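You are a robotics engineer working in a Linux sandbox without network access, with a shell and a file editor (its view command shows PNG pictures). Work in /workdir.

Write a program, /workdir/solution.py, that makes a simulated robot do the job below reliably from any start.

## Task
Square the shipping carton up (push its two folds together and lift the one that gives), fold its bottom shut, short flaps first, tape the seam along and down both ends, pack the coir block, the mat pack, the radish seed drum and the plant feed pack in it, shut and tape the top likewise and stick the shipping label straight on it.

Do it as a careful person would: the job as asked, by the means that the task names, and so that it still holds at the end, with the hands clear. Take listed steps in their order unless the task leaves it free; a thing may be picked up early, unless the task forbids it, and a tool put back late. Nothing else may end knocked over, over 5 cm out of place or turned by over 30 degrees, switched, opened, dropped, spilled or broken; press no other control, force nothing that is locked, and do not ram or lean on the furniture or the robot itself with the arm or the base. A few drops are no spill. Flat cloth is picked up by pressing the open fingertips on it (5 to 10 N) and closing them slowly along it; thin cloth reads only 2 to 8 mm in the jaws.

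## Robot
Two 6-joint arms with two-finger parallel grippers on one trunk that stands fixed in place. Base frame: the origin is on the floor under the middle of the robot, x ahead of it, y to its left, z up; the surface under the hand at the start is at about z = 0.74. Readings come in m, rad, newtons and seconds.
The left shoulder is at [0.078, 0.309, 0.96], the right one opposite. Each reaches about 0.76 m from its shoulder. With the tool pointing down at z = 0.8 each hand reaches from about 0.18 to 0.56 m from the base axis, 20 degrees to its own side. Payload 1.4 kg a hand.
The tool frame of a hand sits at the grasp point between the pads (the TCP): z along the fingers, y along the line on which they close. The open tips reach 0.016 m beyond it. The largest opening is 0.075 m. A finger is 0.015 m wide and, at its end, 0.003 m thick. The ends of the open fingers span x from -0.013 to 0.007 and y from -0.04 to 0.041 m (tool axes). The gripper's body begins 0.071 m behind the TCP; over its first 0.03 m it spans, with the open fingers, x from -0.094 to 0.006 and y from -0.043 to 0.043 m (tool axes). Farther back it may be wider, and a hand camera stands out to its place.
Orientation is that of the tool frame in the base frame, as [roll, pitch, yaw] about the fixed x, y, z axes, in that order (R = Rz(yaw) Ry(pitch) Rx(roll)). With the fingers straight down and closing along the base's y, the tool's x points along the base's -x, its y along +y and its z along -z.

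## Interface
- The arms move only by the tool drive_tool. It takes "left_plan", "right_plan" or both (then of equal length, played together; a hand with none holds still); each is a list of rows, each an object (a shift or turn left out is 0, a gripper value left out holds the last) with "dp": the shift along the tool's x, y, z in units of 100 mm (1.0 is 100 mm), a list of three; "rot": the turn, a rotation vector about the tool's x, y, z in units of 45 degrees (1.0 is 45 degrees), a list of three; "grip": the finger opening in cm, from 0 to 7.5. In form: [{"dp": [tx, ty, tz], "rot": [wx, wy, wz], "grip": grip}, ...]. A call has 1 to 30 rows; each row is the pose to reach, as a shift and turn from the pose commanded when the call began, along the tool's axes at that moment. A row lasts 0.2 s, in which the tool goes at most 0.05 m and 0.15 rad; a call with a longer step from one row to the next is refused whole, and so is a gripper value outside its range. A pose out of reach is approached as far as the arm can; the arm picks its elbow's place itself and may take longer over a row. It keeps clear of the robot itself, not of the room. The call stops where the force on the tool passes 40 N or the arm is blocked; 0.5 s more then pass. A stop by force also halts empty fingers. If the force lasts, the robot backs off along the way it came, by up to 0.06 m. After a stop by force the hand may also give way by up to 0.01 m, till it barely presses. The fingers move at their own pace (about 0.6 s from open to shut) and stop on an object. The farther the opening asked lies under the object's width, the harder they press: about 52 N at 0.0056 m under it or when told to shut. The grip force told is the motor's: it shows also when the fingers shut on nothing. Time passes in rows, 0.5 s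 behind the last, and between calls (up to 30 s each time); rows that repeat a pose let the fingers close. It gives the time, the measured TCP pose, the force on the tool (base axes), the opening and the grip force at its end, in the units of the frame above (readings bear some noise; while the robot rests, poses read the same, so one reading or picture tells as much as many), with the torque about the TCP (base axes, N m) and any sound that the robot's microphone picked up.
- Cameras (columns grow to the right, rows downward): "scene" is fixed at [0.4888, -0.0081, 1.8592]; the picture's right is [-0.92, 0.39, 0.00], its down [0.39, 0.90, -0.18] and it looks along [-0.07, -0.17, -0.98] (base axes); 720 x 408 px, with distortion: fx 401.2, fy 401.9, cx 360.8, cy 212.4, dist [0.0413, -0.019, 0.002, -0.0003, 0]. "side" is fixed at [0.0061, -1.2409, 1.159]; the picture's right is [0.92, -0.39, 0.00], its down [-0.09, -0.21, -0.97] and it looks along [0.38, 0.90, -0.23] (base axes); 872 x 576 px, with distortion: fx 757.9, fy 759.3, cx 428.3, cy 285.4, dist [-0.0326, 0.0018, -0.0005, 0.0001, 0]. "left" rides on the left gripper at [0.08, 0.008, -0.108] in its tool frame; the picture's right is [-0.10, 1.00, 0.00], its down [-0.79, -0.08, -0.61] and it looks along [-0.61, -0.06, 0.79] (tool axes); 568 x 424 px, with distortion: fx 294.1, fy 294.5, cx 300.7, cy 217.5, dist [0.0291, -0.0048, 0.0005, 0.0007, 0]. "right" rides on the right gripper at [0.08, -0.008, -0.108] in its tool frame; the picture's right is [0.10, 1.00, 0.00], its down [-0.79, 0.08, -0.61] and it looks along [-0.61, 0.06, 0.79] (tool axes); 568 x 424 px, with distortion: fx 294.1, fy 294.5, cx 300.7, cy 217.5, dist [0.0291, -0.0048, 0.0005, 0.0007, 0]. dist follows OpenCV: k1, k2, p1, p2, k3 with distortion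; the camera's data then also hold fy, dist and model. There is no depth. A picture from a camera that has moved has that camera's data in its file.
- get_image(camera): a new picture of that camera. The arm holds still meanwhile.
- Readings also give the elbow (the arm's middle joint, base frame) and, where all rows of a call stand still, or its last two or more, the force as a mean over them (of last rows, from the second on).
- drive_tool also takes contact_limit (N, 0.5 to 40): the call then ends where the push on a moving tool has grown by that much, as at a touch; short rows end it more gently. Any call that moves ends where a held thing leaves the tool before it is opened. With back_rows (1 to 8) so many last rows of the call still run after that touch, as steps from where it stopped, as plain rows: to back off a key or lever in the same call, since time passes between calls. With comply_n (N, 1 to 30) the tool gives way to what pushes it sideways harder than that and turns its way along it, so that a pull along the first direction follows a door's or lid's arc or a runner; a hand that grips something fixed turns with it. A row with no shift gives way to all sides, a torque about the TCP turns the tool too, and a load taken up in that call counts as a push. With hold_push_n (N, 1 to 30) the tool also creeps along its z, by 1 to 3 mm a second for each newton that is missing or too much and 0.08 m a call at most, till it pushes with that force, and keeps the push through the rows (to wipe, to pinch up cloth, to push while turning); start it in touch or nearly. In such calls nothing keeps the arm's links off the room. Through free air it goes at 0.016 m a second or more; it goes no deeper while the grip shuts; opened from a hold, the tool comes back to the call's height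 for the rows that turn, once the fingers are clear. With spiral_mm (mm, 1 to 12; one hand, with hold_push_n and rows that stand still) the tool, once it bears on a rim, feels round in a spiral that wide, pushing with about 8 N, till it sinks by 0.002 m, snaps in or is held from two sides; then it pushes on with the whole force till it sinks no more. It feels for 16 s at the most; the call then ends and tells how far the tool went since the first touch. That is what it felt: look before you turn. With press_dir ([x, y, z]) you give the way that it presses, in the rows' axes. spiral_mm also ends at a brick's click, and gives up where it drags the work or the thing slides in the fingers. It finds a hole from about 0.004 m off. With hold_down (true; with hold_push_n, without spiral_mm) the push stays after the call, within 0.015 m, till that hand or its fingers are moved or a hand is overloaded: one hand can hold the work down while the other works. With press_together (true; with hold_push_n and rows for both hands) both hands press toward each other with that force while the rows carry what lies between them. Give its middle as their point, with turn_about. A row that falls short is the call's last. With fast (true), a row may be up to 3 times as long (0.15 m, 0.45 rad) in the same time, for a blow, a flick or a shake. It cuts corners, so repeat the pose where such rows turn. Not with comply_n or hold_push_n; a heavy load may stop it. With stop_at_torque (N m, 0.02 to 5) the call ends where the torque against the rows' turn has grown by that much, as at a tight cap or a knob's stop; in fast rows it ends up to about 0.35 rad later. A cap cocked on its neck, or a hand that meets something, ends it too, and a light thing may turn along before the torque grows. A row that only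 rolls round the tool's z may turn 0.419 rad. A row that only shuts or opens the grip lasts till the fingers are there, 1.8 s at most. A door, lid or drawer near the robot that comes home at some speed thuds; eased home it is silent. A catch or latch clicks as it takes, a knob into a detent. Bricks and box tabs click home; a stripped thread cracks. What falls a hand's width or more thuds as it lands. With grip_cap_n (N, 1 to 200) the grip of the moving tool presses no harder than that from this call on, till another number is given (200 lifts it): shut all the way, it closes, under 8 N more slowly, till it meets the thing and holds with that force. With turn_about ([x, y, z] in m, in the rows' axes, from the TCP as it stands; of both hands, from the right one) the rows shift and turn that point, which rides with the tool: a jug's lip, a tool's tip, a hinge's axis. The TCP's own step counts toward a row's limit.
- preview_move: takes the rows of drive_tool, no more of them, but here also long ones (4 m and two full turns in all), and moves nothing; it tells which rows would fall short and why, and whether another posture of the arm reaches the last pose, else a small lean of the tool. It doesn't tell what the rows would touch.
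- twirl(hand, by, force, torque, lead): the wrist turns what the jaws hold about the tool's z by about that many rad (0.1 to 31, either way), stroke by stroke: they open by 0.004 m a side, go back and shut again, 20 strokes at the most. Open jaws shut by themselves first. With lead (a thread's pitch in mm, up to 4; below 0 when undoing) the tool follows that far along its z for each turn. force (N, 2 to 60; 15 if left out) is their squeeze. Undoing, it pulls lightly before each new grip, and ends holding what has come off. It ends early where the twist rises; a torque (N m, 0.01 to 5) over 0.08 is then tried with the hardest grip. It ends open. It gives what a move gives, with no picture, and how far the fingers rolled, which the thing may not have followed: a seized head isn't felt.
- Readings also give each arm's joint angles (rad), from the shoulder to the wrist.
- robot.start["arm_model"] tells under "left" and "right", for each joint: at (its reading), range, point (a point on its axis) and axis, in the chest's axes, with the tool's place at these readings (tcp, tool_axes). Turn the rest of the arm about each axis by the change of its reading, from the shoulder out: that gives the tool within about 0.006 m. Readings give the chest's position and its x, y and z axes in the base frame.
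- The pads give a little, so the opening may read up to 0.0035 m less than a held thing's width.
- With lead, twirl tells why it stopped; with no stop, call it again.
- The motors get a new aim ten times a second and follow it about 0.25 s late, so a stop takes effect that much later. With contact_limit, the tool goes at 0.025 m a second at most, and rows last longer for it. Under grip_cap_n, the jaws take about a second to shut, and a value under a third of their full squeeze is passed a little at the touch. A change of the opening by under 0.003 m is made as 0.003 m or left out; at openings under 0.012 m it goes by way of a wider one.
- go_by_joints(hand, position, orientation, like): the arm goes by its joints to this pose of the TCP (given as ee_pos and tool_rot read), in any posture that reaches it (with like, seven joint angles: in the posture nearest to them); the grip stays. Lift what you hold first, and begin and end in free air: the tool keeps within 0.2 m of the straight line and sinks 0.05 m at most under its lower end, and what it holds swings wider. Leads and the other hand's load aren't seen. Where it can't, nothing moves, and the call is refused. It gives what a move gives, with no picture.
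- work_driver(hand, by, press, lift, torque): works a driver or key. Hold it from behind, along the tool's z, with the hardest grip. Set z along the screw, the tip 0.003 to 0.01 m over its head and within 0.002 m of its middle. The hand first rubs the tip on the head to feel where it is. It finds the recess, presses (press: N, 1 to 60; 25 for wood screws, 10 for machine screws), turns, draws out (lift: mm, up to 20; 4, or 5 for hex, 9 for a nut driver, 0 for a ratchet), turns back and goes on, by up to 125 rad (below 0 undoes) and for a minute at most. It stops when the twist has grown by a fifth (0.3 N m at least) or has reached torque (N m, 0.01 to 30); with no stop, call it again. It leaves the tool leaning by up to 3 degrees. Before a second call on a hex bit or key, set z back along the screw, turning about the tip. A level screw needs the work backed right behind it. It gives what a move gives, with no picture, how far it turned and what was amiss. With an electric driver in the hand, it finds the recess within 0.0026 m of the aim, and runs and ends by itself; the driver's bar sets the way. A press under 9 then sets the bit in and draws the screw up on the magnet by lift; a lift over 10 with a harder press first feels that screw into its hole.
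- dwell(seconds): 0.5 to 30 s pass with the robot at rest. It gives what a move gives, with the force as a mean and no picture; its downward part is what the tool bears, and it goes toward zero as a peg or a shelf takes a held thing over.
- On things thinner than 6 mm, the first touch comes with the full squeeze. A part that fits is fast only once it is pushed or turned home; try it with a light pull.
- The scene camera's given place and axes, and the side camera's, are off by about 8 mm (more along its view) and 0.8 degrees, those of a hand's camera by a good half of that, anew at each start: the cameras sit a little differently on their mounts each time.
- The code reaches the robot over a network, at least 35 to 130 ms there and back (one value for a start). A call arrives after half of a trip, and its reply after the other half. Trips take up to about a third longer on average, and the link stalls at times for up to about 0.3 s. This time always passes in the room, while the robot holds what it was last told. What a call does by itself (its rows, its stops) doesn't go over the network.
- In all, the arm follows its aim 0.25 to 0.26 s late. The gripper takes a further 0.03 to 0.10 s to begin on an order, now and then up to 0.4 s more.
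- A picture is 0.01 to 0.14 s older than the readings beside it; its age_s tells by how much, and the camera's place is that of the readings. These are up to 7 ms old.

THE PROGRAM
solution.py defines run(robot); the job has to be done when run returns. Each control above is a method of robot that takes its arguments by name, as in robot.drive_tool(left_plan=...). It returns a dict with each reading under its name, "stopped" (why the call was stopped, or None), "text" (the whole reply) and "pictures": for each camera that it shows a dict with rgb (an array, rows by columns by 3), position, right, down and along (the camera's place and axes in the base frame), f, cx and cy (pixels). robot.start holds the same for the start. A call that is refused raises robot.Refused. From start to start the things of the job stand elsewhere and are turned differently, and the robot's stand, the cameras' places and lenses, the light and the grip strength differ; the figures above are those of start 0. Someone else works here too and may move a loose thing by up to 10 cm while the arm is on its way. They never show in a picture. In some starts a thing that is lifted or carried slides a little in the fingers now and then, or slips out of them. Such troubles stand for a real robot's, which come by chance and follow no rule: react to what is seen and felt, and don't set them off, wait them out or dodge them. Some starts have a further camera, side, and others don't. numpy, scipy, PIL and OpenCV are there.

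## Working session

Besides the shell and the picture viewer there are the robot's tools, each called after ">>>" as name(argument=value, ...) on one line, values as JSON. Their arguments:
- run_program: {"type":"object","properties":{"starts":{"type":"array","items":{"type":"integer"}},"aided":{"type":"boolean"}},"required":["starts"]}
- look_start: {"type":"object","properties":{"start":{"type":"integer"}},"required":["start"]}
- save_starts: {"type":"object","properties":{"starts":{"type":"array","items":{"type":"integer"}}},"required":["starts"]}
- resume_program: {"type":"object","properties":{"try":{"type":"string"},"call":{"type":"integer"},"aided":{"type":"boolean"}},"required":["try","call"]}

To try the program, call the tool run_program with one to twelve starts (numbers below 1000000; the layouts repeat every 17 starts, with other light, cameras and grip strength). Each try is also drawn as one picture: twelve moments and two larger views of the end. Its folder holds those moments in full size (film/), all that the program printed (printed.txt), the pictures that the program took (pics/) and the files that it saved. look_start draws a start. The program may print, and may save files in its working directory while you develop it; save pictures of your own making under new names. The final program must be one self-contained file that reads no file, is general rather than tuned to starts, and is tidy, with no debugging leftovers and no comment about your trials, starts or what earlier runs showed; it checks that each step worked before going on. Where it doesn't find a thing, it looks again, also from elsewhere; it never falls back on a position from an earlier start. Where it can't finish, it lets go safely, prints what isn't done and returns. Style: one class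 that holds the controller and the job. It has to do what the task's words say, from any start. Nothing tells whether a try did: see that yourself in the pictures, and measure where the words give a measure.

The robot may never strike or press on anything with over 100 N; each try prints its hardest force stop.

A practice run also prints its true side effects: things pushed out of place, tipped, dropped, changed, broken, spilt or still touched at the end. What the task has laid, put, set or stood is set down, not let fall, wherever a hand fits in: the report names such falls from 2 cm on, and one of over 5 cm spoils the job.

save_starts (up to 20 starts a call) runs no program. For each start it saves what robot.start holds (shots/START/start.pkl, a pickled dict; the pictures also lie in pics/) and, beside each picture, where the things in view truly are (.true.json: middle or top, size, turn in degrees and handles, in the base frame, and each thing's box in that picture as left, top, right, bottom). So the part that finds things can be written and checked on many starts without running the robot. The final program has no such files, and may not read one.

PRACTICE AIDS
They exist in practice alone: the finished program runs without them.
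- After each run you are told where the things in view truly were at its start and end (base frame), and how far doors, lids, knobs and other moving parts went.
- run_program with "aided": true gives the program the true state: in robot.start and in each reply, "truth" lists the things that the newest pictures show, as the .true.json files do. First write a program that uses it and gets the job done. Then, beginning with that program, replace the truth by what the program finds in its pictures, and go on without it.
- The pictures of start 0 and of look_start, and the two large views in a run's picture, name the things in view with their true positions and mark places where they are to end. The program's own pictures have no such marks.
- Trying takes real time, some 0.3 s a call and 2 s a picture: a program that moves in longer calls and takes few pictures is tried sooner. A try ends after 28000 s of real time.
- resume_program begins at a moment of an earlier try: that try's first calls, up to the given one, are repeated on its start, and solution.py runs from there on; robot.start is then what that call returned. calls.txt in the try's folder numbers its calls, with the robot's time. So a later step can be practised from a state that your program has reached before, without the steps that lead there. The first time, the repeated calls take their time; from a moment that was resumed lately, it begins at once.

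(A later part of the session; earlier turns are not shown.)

View /workdir/v/scenes0.png

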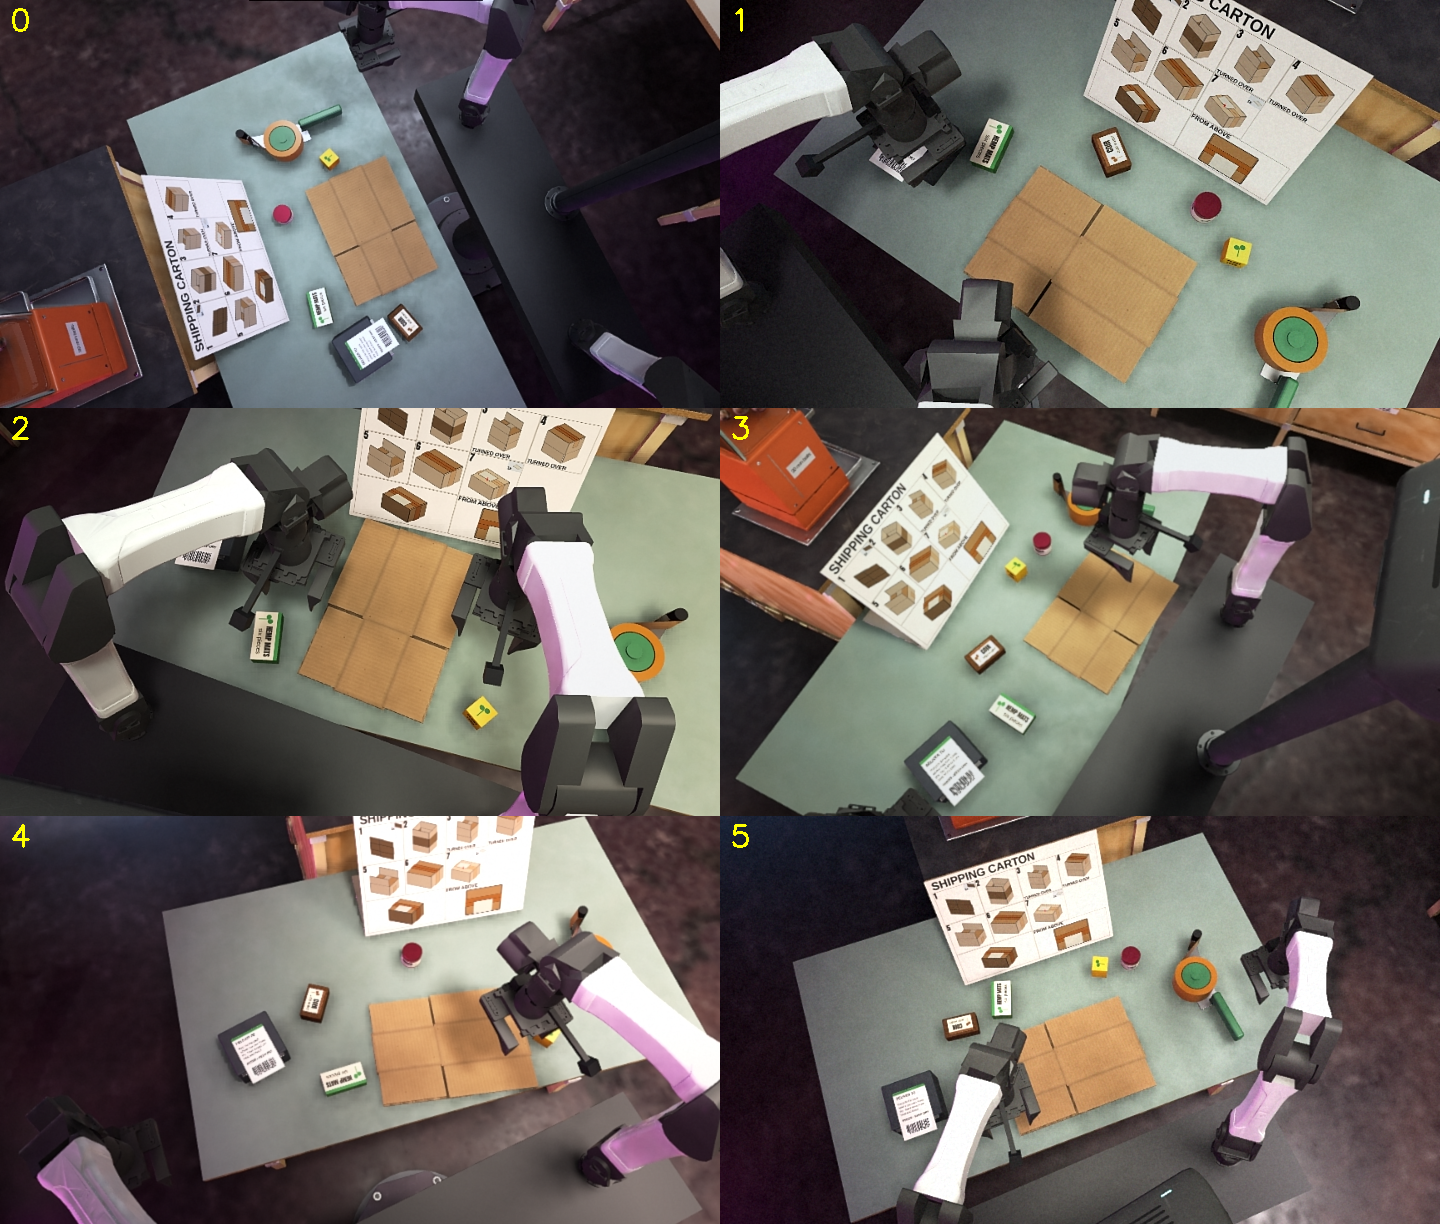

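View /workdir/v/side0.png

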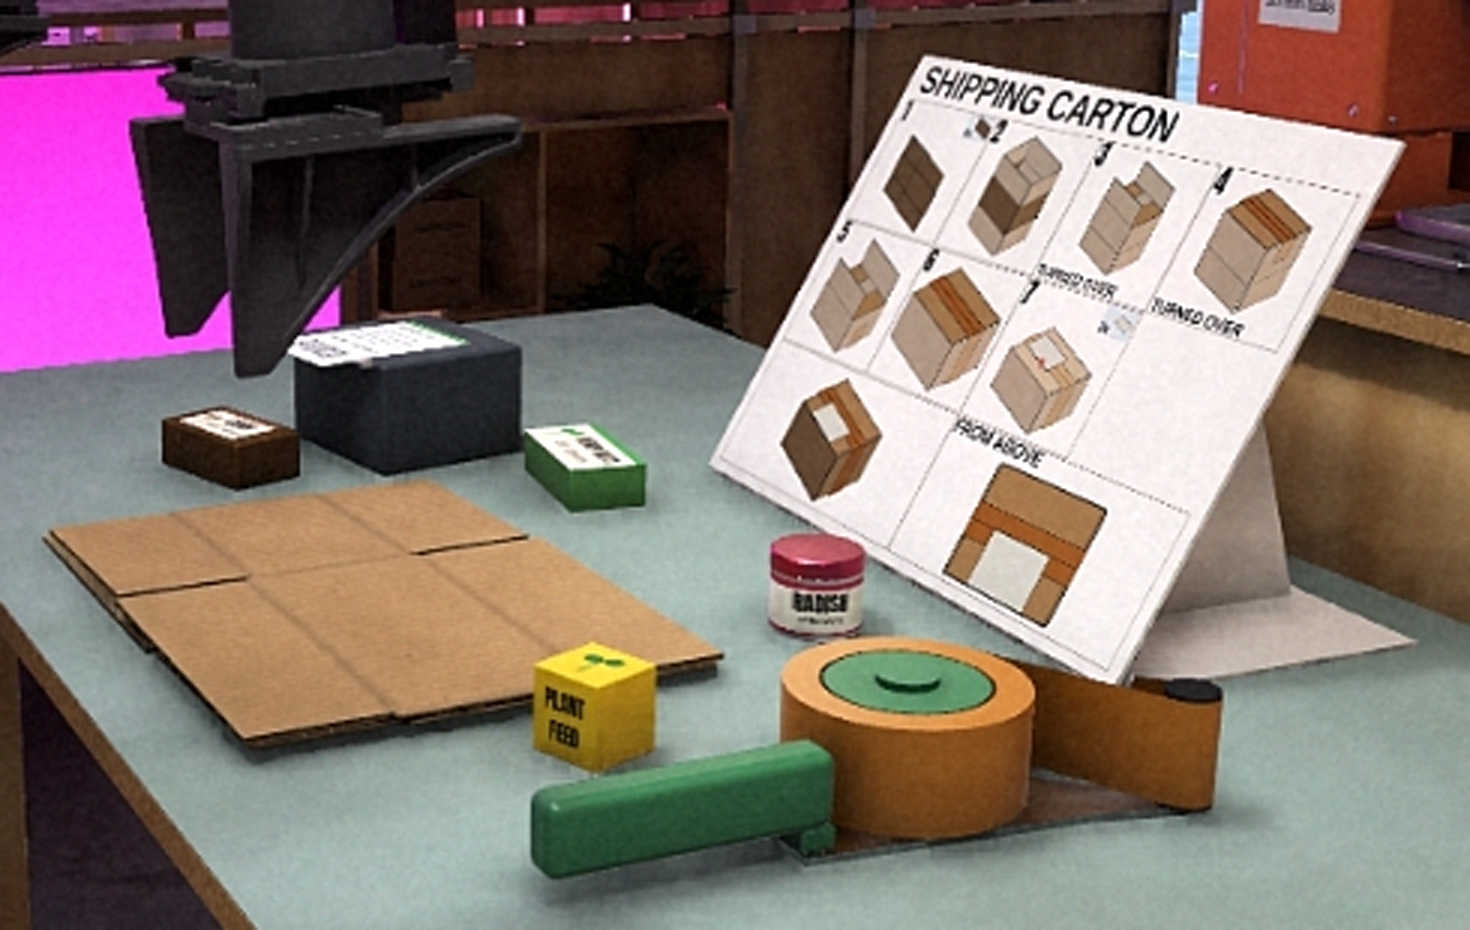

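View /workdir/v/scenes1.png

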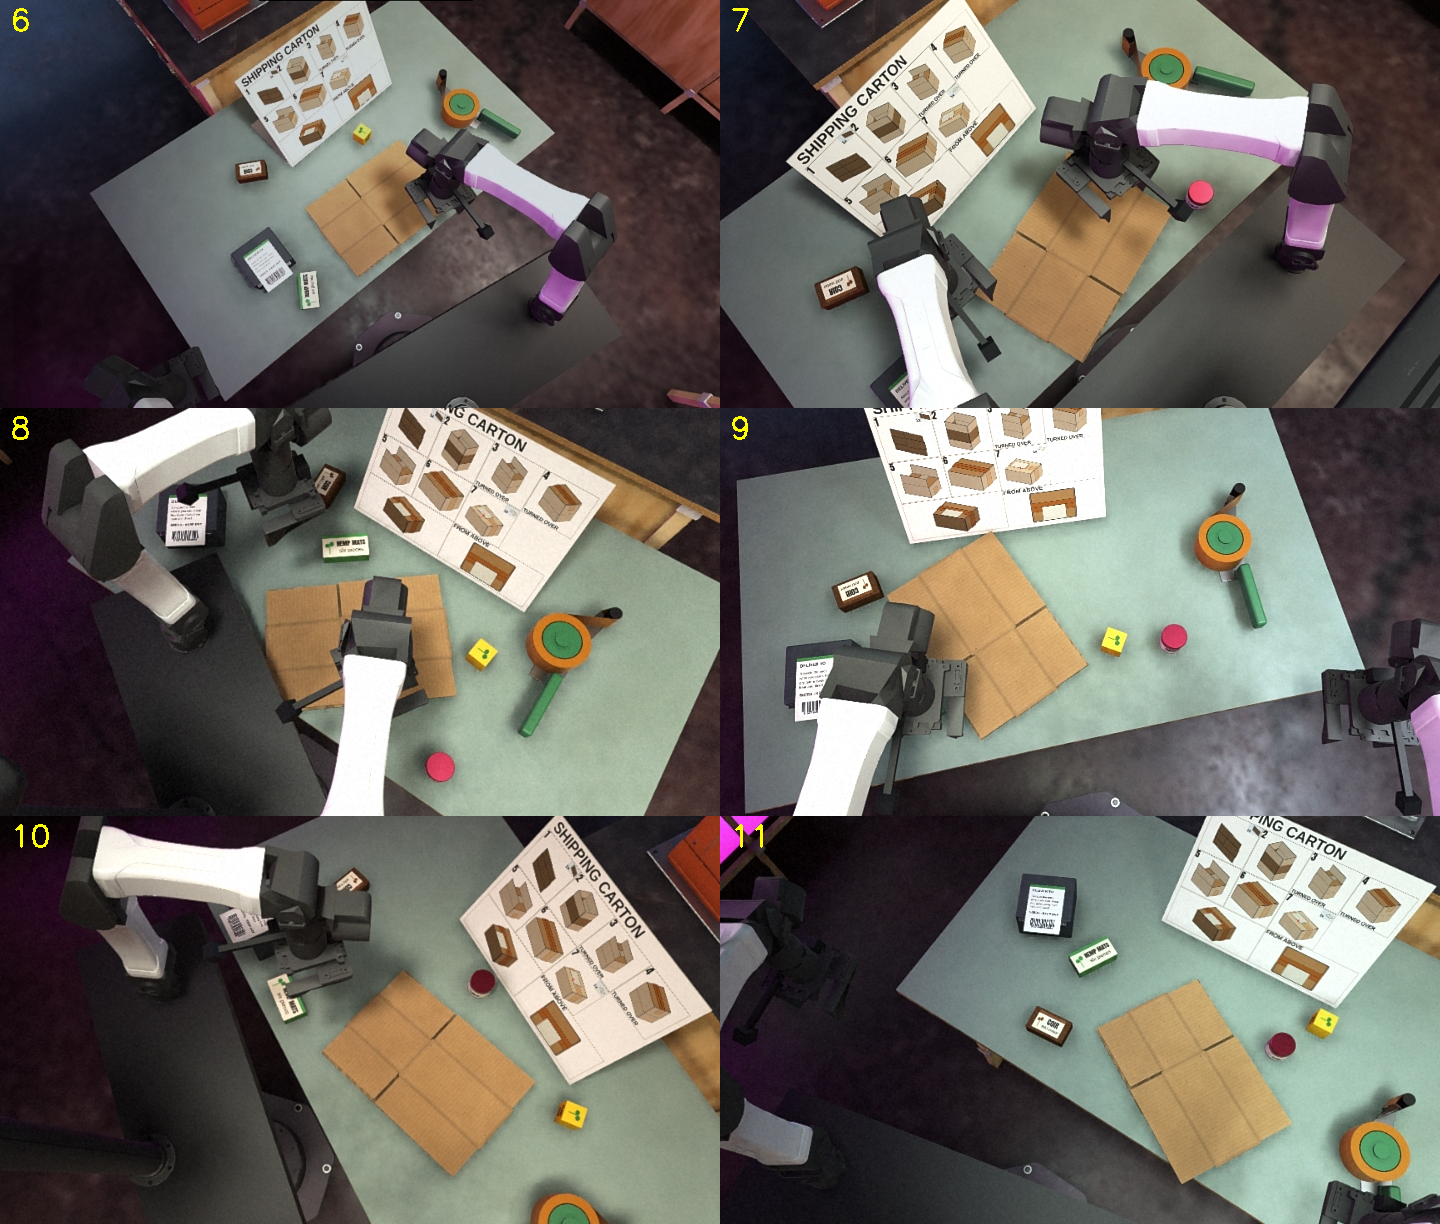

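View /workdir/v/scenes2.png

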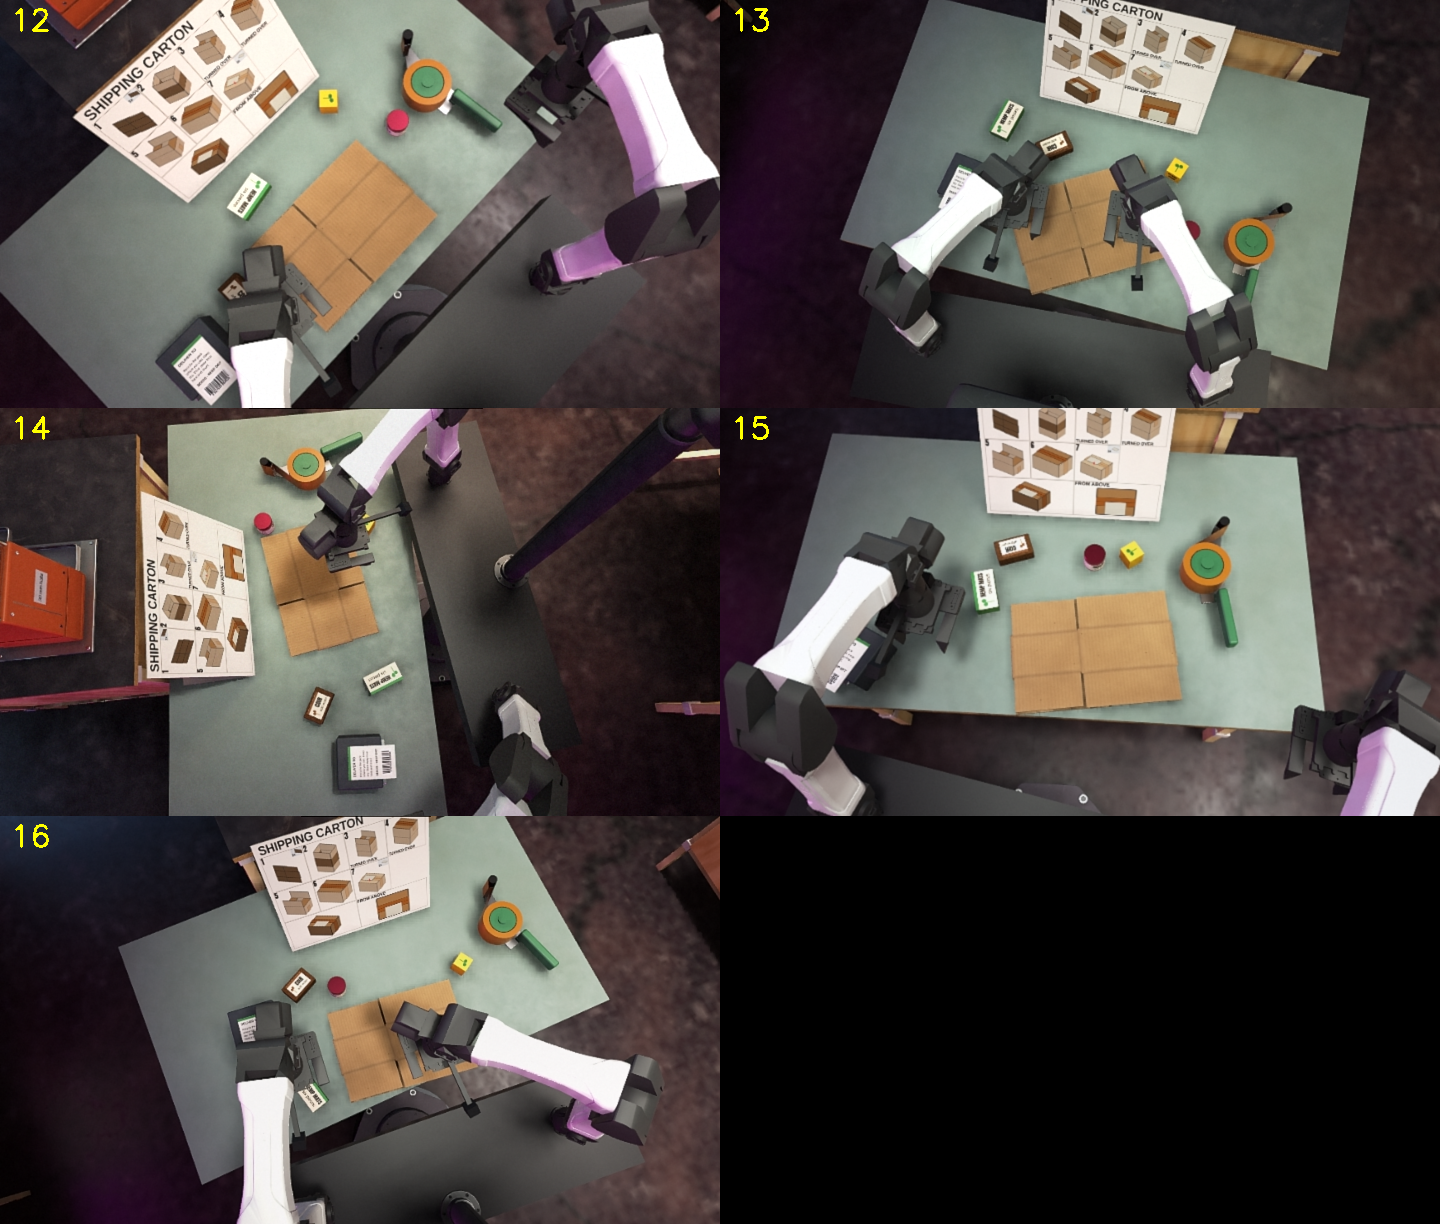

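```bash
cd /workdir
cat > base.py <<'EOF'
import numpy as np, cv2, json, pickle
from scipy.spatial.transform import Rotation as Rot

def rpy2R(r): return Rot.from_euler('xyz', r).as_matrix()
def R2rpy(R): return Rot.from_matrix(R).as_euler('xyz')
def rv(R): return Rot.from_matrix(R).as_rotvec()
def Rv(v): return Rot.from_rotvec(v).as_matrix()
def unit(v):
    v=np.asarray(v,float); return v/np.linalg.norm(v)
def frame(z,y=None,x=None):
    z=unit(z)
    if y is not None:
        x=unit(np.cross(y,z)); y=np.cross(z,x)
    else:
        y=unit(np.cross(z,x)); x=np.cross(y,z)
    return np.column_stack([x,y,z])
def Rz(a): return Rv([0,0,a])
DOWN=np.diag([-1.,1,-1])
D=np.pi/180

class Ctl:
    def __init__(s,robot):
        s.r=robot; s.last=robot.start
        s.cmd={h:s.meas(h) for h in ('left','right')}
    def meas(s,h):
        return np.array(s.last[h+'_ee_pos']), rpy2R(s.last[h+'_tool_rot'])
    def move(s,step=0.04,astep=0.14,hold=0,**kw):
        tg={h:kw.pop(h) for h in ('left','right') if h in kw}
        n=1
        for h,t in tg.items():
            p,R=s.cmd[h]
            n=max(n,int(np.ceil(np.linalg.norm(np.array(t[0])-p)/step)),int(np.ceil(np.linalg.norm(rv(R.T@t[1]))/astep)))
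        paths={}
        for h,t in tg.items():
            p,R=s.cmd[h]; w=rv(R.T@t[1])
            paths[h]=[(p+(np.array(t[0])-p)*min(1,k/n),R@Rv(w*min(1,k/n)),t[2] if len(t)>2 else None) for k in range(1,n+1+hold)]
        return s.play(paths,**kw)
    def play(s,paths,**kw):
        n=len(next(iter(paths.values())))
        for a in range(0,n,30):
            args={}
            for h,path in paths.items():
                p0,R0=s.cmd[h]; rows=[]
                for p,R,g in path[a:a+30]:
                    row={'dp':(R0.T@(p-p0)*10).tolist(),'rot':(rv(R0.T@R)/(np.pi/4)).tolist()}
                    if g is not None: row['grip']=g*100
                    rows.append(row)
                args[h+'_plan']=rows
                s.cmd[h]=(p,R)
            s.last=s.r.drive_tool(**args,**kw)
            if s.last['stopped']:
                print('STOP',s.last['stopped'])
                for h in paths: s.cmd[h]=s.meas(h)
                break
        return s.last
    def pic(s,c):
        return s.r.get_image(camera=c)
EOF
cat > e1.py <<'EOF'
def run(robot):
    c=Ctl(robot)
    print(robot.start.keys())
    print([m for m in dir(robot) if not m.startswith('_')])
    r=robot.preview_move(right_plan=[{'dp':[0,0,-1]}]); print(r)
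    r=robot.preview_move(right_plan=[{'dp':[-8,0,-1]}]); print(r)
    r=c.move(right=([0.50,-0.48,0.88],DOWN)); print(r.keys(), r['pictures'].keys()); print(r['text'])
    r=c.pic('right'); print(r.keys(), r['text'], r.get('truth'))
    r=c.move(right=([0.62,-0.46,0.84],DOWN)); print(r['text']); c.pic('right')
    r=c.move(right=([0.62,-0.50,0.84],Rz(60*D)@DOWN)); print(r['text']); c.pic('right')
    r=c.move(right=([0.62,-0.46,0.84],Rz(-80*D)@DOWN)); print(r['text']); c.pic('right')
    r=c.move(right=([0.45,-0.2,0.98],Rv([0,-30*D,0])@DOWN)); print(r['text']); c.pic('right')
    for p in ([0.72,-0.02,0.98],[0.72,-0.22,0.98],[0.66,-0.22,0.88],[0.66,-0.05,0.88]):
        r=c.move(right=(p,Rv([0,-20*D,0])@DOWN)); print(r['text']); c.pic('right')
    c.pic('side'); c.pic('scene')
EOF
cat base.py e1.py > solution.py
```

```text
(no output)
```

>>> run_program(starts=[0], aided=true)

```text
start 0: the program ran to its end; ended at 16 s after 22 calls; force stops 0; side effects: none; picture: runs/002_start0/film.png
truly, at the start (base frame, m): shipping carton middle [0.417, -0.068, 0.741], turned -89.0 degrees; coir block middle [0.435, 0.126, 0.756], turned -72.0 degrees; shipping carton inside top [0.373, -0.069, 0.818], turned -89.0 degrees; mat pack middle [0.63, 0.001, 0.754], turned -98.0 degrees; radish seed drum middle [0.63, -0.273, 0.762], turned -25.0 degrees; plant feed pack middle [0.45, -0.371, 0.761], turned -70.0 degrees; shipping label middle [0.535, 0.134, 0.815], turned -81.0 degrees; shipping carton right bottom flap middle [0.337, -0.25, 0.744], turned to -0.0 degrees (shut 90.0, open 0.0); green tape gun middle [0.514, -0.481, 0.769], turned 0.0 degrees; shipping carton back bottom flap middle [0.332, -0.22, 0.75], turned to 0.0 degrees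 (shut 90.0, open 0.0); shipping carton right wall middle [0.422, -0.248, 0.744], turned to 2.0 degrees (shut 90.0, open 0.0); shipping carton back wall middle [0.421, -0.218, 0.75], turned to 178.0 degrees (shut 90.0, open 0.0); label feeder middle [0.561, 0.138, 0.777], turned -81.0 degrees; shipping carton right top flap middle [0.507, -0.246, 0.744], turned to -0.0 degrees (shut 90.0, open 0.0)
truly, at the end (base frame, m): shipping carton middle [0.417, -0.068, 0.741], turned -89.0 degrees; coir block middle [0.435, 0.126, 0.756], turned -72.0 degrees; shipping carton inside top [0.373, -0.069, 0.818], turned -89.0 degrees; mat pack middle [0.63, 0.001, 0.754], turned -98.0 degrees; radish seed drum middle [0.63, -0.273, 0.762], turned -25.0 degrees; plant feed pack middle [0.451, -0.372, 0.761], turned -68.0 degrees; shipping label middle [0.535, 0.134, 0.815], turned -81.0 degrees; shipping carton right bottom flap middle [0.337, -0.25, 0.744], turned to -0.0 degrees (shut 90.0, open 0.0); shipping carton back bottom flap middle [0.332, -0.22, 0.75], turned to 0.0 degrees (shut 90.0, open 0.0); shipping carton right wall middle [0.422, -0.248, 0.744], turned to 2.0 degrees (shut 90.0, open 0.0); shipping carton back wall middle [0.421, -0.218, 0.75], turned to 178.0 degrees (shut 90.0, open 0.0); shipping carton right top flap middle [0.507, -0.246, 0.744], turned to -0.0 degrees (shut 90.0, open 0.0); shipping carton back top flap middle [0.51, -0.216, 0.75], turned to 0.0 degrees (shut 90.0, open 0.0); green tape gun middle [0.521, -0.487, 0.769], turned -1.0 degrees; shipping carton front bottom flap middle [0.328, -0.07, 0.741], turned to 0.0 degrees (shut 90.0, open 0.0); shipping carton left bottom flap middle [0.332, -0.04, 0.748], turned to 0.0 degrees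 (shut 90.0, open 0.0)
truly, parts that move: shipping carton right bottom flap turns from 90 (shut) to 0 (open) degrees: -0 at the start, -0 to -0 on the way, -0 at the end; shipping carton back bottom flap turns from 90 (shut) to 0 (open) degrees: 0 at the start, 0 to 0 on the way, 0 at the end; shipping carton right wall turns from 90 (shut) to 0 (open) degrees: 2 at the start, 2 to 2 on the way, 2 at the end; shipping carton back wall turns from 90 (shut) to 0 (open) degrees: 178 at the start, 178 to 178 on the way, 178 at the end; shipping carton right top flap turns from 90 (shut) to 0 (open) degrees: -0 at the start, -0 to -0 on the way, -0 at the end; shipping carton back top flap turns from 90 (shut) to 0 (open) degrees: 0 at the start, 0 to 0 on the way, 0 at the end; shipping carton front bottom flap turns from 90 (shut) to 0 (open) degrees: 0 at the start, 0 to 0 on the way, 0 at the end; shipping carton left wall turns from 90 (shut) to 0 (open) degrees: 2 at the start, 2 to 2 on the way, 2 at the end
: 13.1
left_ee_pos: [0.2844, 0.4255, 0.9507]
left_tool_rot: [-3.131, -0.019, -3.128]
left_ft_force: [0.2, -0.5, -0.4]
left_wrist_torque: [-0.01, 0.03, -0.01]
left_finger_gap: 0.075
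left_grasp_force: 0.0
left_joint angles: [-0.44, 0.119, 0.0, 1.819, 1.225, 1.569, -0.426]
left_elbow: [0.1069, 0.322, 1.222]
right_ee_pos: [0.5461, -0.3848, 0.877]
right_tool_rot: [3.119, 0.11, -2.292]
right_ft_force: [-6.5, 1.0, -0.6]
right_wrist_torque: [0.04, -0.15, -0.05]
right_finger_gap: 0.075
right_grasp_force: 0.1
right_joint angles: [-0.134, 1.143, 0.0, 0.461, 1.494, 1.468, -0.983]
right_elbow: [0.318, -0.335, 1.069]
right hand out of reach, approached as far as the arm can: row 5 (row 5: joint 4 at its end (1 is at the shoulder); short by 0.021 m and 0.0 rad)
right joints allow a turn about the tool's z of: [0.0, -1.047]
chest position: [0.0001, -0.0003, 0.96]
chest axes: [[1.0, 0.0, 0.0], [0.0, 1.0, 0.0], [0.0, 0.0, 1.0]]
clock: 14.3
left_ee_pos: [0.2844, 0.4255, 0.9507]
left_tool_rot: [-3.131, -0.019, -3.128]
left_ft_force: [-0.2, -0.7, 0.0]
left_wrist_torque: [0.0, -0.04, 0.02]
left_finger_gap: 0.075
left_grasp_force: 0.0
left_joint angles: [-0.44, 0.119, 0.0, 1.819, 1.225, 1.569, -0.426]
left_elbow: [0.1069, 0.322, 1.222]
right_ee_pos: [0.4535, -0.4341, 0.7797]
right_tool_rot: [2.967, 0.026, -2.302]
right_ft_force: [7.4, -1.3, -2.6]
right_wrist_torque: [0.06, 0.07, -0.02]
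right_finger_gap: 0.0747
right_grasp_force: 0.0
right_joint angles: [-0.274, 0.955, 0.0, 1.241, 1.091, 1.471, -1.124]
right_elbow: [0.287, -0.3639, 1.113]
right joints allow a turn about the tool's z of: [3.316, -0.873]
chest position: [-0.0, -0.0003, 0.96]
chest axes: [[1.0, 0.0, 0.0001], [0.0, 1.0, 0.0], [-0.0001, 0.0, 1.0]]
clock: 15.9
left_ee_pos: [0.2844, 0.4255, 0.9507]
left_tool_rot: [-3.131, -0.019, -3.128]
left_ft_force: [0.3, -0.3, -0.7]
left_wrist_torque: [0.03, -0.02, -0.02]
left_finger_gap: 0.075
left_grasp_force: 0.0
left_joint angles: [-0.44, 0.119, 0.0, 1.819, 1.225, 1.569, -0.426]
left_elbow: [0.1069, 0.322, 1.222]
right_ee_pos: [0.3381, -0.337, 0.7978]
right_tool_rot: [3.021, 0.042, -2.262]
right_ft_force: [5.5, -1.9, -2.8]
right_wrist_torque: [0.06, 0.16, 0.05]
right_finger_gap: 0.075
right_grasp_force: 0.1
right_joint angles: [-0.066, 0.429, 0.0, 2.079, 0.707, 1.468, -0.951]
right_elbow: [0.189, -0.309, 1.1999]
right joints allow a turn about the tool's z of: [3.142, -1.047]
chest position: [0.0001, -0.0003, 0.96]
chest axes: [[1.0, 0.0, 0.0], [0.0, 1.0, 0.0], [0.0, 0.0, 1.0]]
```

```bash
cd /workdir/runs/002_start0; ls -R . | head -60; cat calls.txt | cut -c1-200; grep -v '^left_\|^chest\|torque\|finger_gap\|grasp_force\|elbow' printed.txt | cut -c1-900 | head -60
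```

```text
.:
calls.txt
film
film.png
pics
printed.txt
solution.py

./film:
00_0s.png
01_0s.png
02_5s.png
03_5s.png
04_5s.png
05_11s.png
06_11s.png
07_16s.png
08_16s.png
09_16s.png
10_16s.png
11_16s.png

./pics:
000_left.json
000_left.png
000_right.json
000_right.png
000_scene.json
000_scene.png
000_side.json
000_side.png
004_right.json
004_right.png
006_right.json
006_right.png
009_right.json
009_right.png
011_right.json
011_right.png
013_right.json
013_right.png
016_right.json
016_right.png
018_right.json
018_right.png
020_right.json
020_right.png
022_right.json
022_right.png
023_side.json
023_side.png
024_scene.json
024_scene.png
1 0.1 s preview_move
2 0.1 s preview_move
3 2.3 s drive_tool
4 2.3 s get_image
5 3.1 s drive_tool
6 3.1 s get_image
7 5.3 s drive_tool
8 5.3 s get_image
9 7.3 s drive_tool
10 7.3 s get_image
11 9.1 s drive_tool
12 9.1 s get_image
13 11.5 s drive_tool
14 11.5 s get_image
15 13.1 s drive_tool
16 13.1 s get_image
17 14.3 s drive_tool
18 14.3 s get_image
19 15.9 s drive_tool
20 15.9 s get_image
21 15.9 s get_image
22 16.0 s get_image
['Refused', 'start']
{'stopped': None, 'text': 'right hand would fall short: row 1 (row 1: joint 4 at its end (1 is at the shoulder); short by 0.057 m and 0.0 rad; no clear posture reaches the last pose from here; it does with the tool turned by [-0.192, -0.175, 0.0] rad about the base axes)', 'right hand would fall short': 'row 1 (row 1: joint 4 at its end (1 is at the shoulder); short by 0.057 m and 0.0 rad; no clear posture reaches the last pose from here; it does with the tool turned by [-0.192, -0.175, 0.0] rad about the base axes)', 'truth': [{'name': 'shipping carton', 'centre': [0.417, -0.068, 0.741], 'size': [0.21, 0.101, 0.004], 'yaw': -89.0, 'tilt': 0, 'foot_top_z': [0.74, 0.743]}, {'name': 'coir block',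 'centre': [0.435, 0.126, 0.756], 'size': [0.085, 0.052, 0.032], 'yaw': -72.0, 'tilt': 0, 'foot_top_z': [0.74, 0.772]}, {'name': 'shipping carton inside', 'top': [0.373, -0.069, 0.818], 'size': [0.
{'stopped': None, 'text': 'right hand would fall short: row 1 (row 1: joint 4 at its end (1 is at the shoulder); short by 0.687 m and 0.0 rad; no clear posture reaches the last pose from here)', 'right hand would fall short': 'row 1 (row 1: joint 4 at its end (1 is at the shoulder); short by 0.687 m and 0.0 rad; no clear posture reaches the last pose from here)', 'truth': [{'name': 'shipping carton', 'centre': [0.417, -0.068, 0.741], 'size': [0.21, 0.101, 0.004], 'yaw': -89.0, 'tilt': 0, 'foot_top_z': [0.74, 0.743]}, {'name': 'coir block', 'centre': [0.435, 0.126, 0.756], 'size': [0.085, 0.052, 0.032], 'yaw': -72.0, 'tilt': 0, 'foot_top_z': [0.74, 0.772]}, {'name': 'shipping carton inside', 'top': [0.373, -0.069, 0.818], 'size': [0.198, 0.138], 'yaw': -89.0}, {'name': 'mat pack', 'centre': [0.63, 0.001, 0.754], 'size': [0.095, 0.05, 0.028], 'yaw': -98.0, 'tilt': 0, 'foot_top_z': [0.74, 0
clock: 2.3
right_ee_pos: [0.498, -0.4859, 0.8937]
right_tool_rot: [-3.119, 0.058, -3.133]
right_ft_force: [-8.2, 2.3, -1.8]
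right_joint angles: [-0.368, 1.103, 0.0, 0.482, 1.496, 1.569, -0.375]
right hand out of reach, approached as far as the arm can: row 8 (row 8: joint 4 at its end (1 is at the shoulder); short by 0.013 m and 0.0 rad)
right joints allow a turn about the tool's z of: [0.175, -1.745]
dict_keys(['stopped', 'text', 'taken', 'truth', 'pictures']) taken [{'name': 'shipping carton', 'centre': [0.417, -0.068, 0.741], 'size': [0.21, 0.101, 0.004], 'yaw': -89.0, 'tilt': 0, 'foot_top_z': [0.74, 0.743]}, {'name': 'coir block', 'centre': [0.435, 0.126, 0.756], 'size': [0.085, 0.052, 0.032], 'yaw': -72.0, 'tilt': 0, 'foot_top_z': [0.74, 0.772]}, {'name': 'shipping carton inside', 'top': [0.373, -0.069, 0.818], 'size': [0.198, 0.138], 'yaw': -89.0}, {'name': 'mat pack', 'centre': [0.63, 0.001, 0.754], 'size': [0.095, 0.05, 0.028], 'yaw': -98.0, 'tilt': 0, 'foot_top_z': [0.74, 0.768]}, {'name': 'radish seed drum', 'centre': [0.63, -0.273, 0.762], 'size': [0.05, 0.05, 0.044], 'yaw': -25.0, 'tilt': 0, 'foot_top_z': [0.74, 0.784]}, {'name': 'plant feed pack', 'centre': [0.45, -0.371, 0.761], 'size': [0.04, 0.04, 0.042], 'yaw': -70.0, 'tilt': 0, 'foot_top_z': [0.74, 0.782]}, {'name': 
clock: 3.1
right_ee_pos: [0.4937, -0.4838, 0.8915]
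right_tool_rot: [-3.131, 0.035, -3.136]
right_ft_force: [-9.7, 2.4, -0.6]
right_joint angles: [-0.368, 1.117, 0.0, 0.466, 1.524, 1.569, -0.372]
right hand out of reach, approached as far as the arm can: row 1 (row 1: joint 4 at its end (1 is at the shoulder); short by 0.03 m and 0.0 rad)
right joints allow a turn about the tool's z of: [0.175, -1.745]
clock: 5.3
right_ee_pos: [0.4843, -0.5126, 0.8681]
right_tool_rot: [3.098, -0.012, -2.131]
right_ft_force: [15.0, -5.3, -0.2]
right_joint angles: [-0.372, 0.981, 0.0, 0.826, 1.379, 1.574, -1.382]
right joints allow a turn about the tool's z of: [0.524, -0.524]
clock: 7.3
right_ee_pos: [0.4948, -0.5037, 0.8926]
right_tool_rot: [-3.114, 0.039, -2.88]
right_ft_force: [-10.4, 5.2, -1.7]
right_joint angles: [-0.384, 1.122, 0.0, 0.449, 1.522, 1.569, -0.646]
right hand out of reach, approached as far as the arm can: row 7 (row 7: joint 4 at its end (1 is at the shoulder); short by 0.003 m and 0.14 rad)
right joints allow a turn about the tool's z of: [0.0, -1.396]
clock: 9.1
right_ee_pos: [0.3717, -0.593, 0.9297]
right_tool_rot: [3.044, 0.212, -2.319]
right_ft_force: [3.6, -3.8, -1.1]
right_joint angles: [-0.737, 0.75, 0.0, 0.976, 1.513, 1.358, -1.58]
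right hand out of reach, approached as far as the arm can: row 6 (row 6: joint 4 at its end (1 is at the shoulder); short by 0.031 m and 0.14 rad)
right joints allow a turn about the tool's z of: [0.0, -0.349]
clock: 11.5
right_ee_pos: [0.391, -0.2681, 0.8875]
right_tool_rot: [3.04, 0.073, -2.252]
right_ft_force: [-6.8, -1.1, 0.1]
right_joint angles: [0.126, 0.415, 0.0, 1.684, 1.059, 1.447, -0.77]
right joints allow a turn about the tool's z of: [2.967, -1.222]
clock: 13.1
right_ee_pos: [0.5461, -0.3848, 0.877]
right_tool_rot: [3.119, 0.11, -2.292]
right_ft_force: [-6.5, 1.0, -0.6]
right_joint angles: [-0.134, 1.143, 0.0, 0.461, 1.494, 1.468, -0.983]
right hand out of reach, approached as far as the arm can: row 5 (row 5: joint 4 at its end (1 is at the shoulder); short by 0.021 m and 0.0 rad)
right joints allow a turn about the tool's z of: [0.0, -1.047]
clock: 14.3
right_ee_pos: [0.4535, -0.4341, 0.7797]
right_tool_rot: [2.967, 0.026, -2.302]
right_ft_force: [7.4, -1.3, -2.6]
right_joint angles: [-0.274, 0.955, 0.0, 1.241, 1.091, 1.471, -1.124]
right joints allow a turn about the tool's z of: [3.316, -0.873]
clock: 15.9
right_ee_pos: [0.3381, -0.337, 0.7978]
right_tool_rot: [3.021, 0.042, -2.262]
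```

```bash
cd /workdir; cat > fitk.py <<'EOF'
from base import *
from scipy.optimize import least_squares
import re
def fk(q,side,P):
    sg=1 if side=='left' else -1
    l56,lz,lx,ly,l1,l2,o2=P
    R=Rz(-sg*q[0]); p=np.array([0.06,0.3*sg,0.96])+R@[0.02,0,0]
    R=R@Rv([0,q[1],0]); p=p+R@[0,0,l1]
    R=R@Rv([0,q[3],0]); p=p+R@[-o2,0,l2]
    R=R@Rv([0,q[4],0]); p=p+R@[0,0,l56]
    R=R@Rv([-sg*(q[5]-np.pi/2),0,0])
    R=R@Rv([0,0,-sg*q[6]])
    return p+R@[lx,ly*sg,lz],R
data=[]
for s in range(17):
    d=pickle.load(open(f'shots/{s}/start.pkl','rb'))
    for h in ('left','right'):
        m=d['arm_model'][h]
        data.append((m['at'],h,np.array(m['tcp'])+[0,0,0.96],np.array(m['tool_axes']).T))
def res(P):
    o=[]
    for q,h,p,R in data:
        a,b=fk(q,h,P); o+=list(a-p)+list(rv(R.T@b)*0.2)
    return np.array(o)
t=open('runs/002_start0/printed.txt').read()
for a,b,c in zip(re.findall(r'^right_ee_pos: (.*)',t,re.M),re.findall(r'^right_tool_rot: (.*)',t,re.M),re.findall(r'^right_joint angles: (.*)',t,re.M)):
    data.append((eval(c),'right',np.array(eval(a)),rpy2R(eval(b))))
r=least_squares(res,[0.074,0.166,0.044,0,0.264,0.245,0.06]); print(r.x, np.abs(r.fun).reshape(-1,6).max(0), np.abs(r.fun).reshape(-1,6)[:34].max(0))
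EOF
python3 fitk.py
```

```text
[ 7.27559406e-02  1.67352515e-01  4.39595133e-02 -1.73881099e-05
  2.64042242e-01  2.45011854e-01  5.97637617e-02] [0.00041693 0.00028972 0.00053395 0.00039833 0.00042722 0.00035339] [1.26397190e-04 6.21795189e-05 5.33335809e-05 3.78958227e-05
 3.32463148e-05 3.60659329e-05]
```

```bash
cd /workdir; cat > mont.py <<'EOF'
#!/usr/bin/env python3
# mont.py out cols scale file[:x0,y0,x1,y1] ...
import sys,cv2,numpy as np,os
out,cols,w=sys.argv[1],int(sys.argv[2]),int(sys.argv[3])
ims=[]
for a in sys.argv[4:]:
    f,*c=a.split(':'); im=cv2.imread(f)
    if c:
        x0,y0,x1,y1=map(int,c[0].split(',')); im=im[y0:y1,x0:x1]
    k=w/im.shape[1]; im=cv2.resize(im,(w,int(im.shape[0]*k)),interpolation=cv2.INTER_CUBIC if k>1 else cv2.INTER_AREA)
    cv2.putText(im,os.path.basename(f)[:-4],(4,16),0,0.5,(0,255,255),1,cv2.LINE_AA); ims.append(im)
rows=[]
for i in range(0,len(ims),cols):
    r=ims[i:i+cols]; h=max(x.shape[0] for x in r)
    r=[np.pad(x,((0,h-x.shape[0]),(0,0),(0,0))) for x in r]+[np.zeros((h,w,3),np.uint8)]*(cols-len(r))
    rows.append(np.hstack(r))
cv2.imwrite(out,np.vstack(rows))
EOF
chmod +x mont.py; P=runs/002_start0/pics; ./mont.py v/a.png 2 760 $P/004_right.png $P/009_right.png $P/018_right.png $P/020_right.png
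```

```text
(no output)
```

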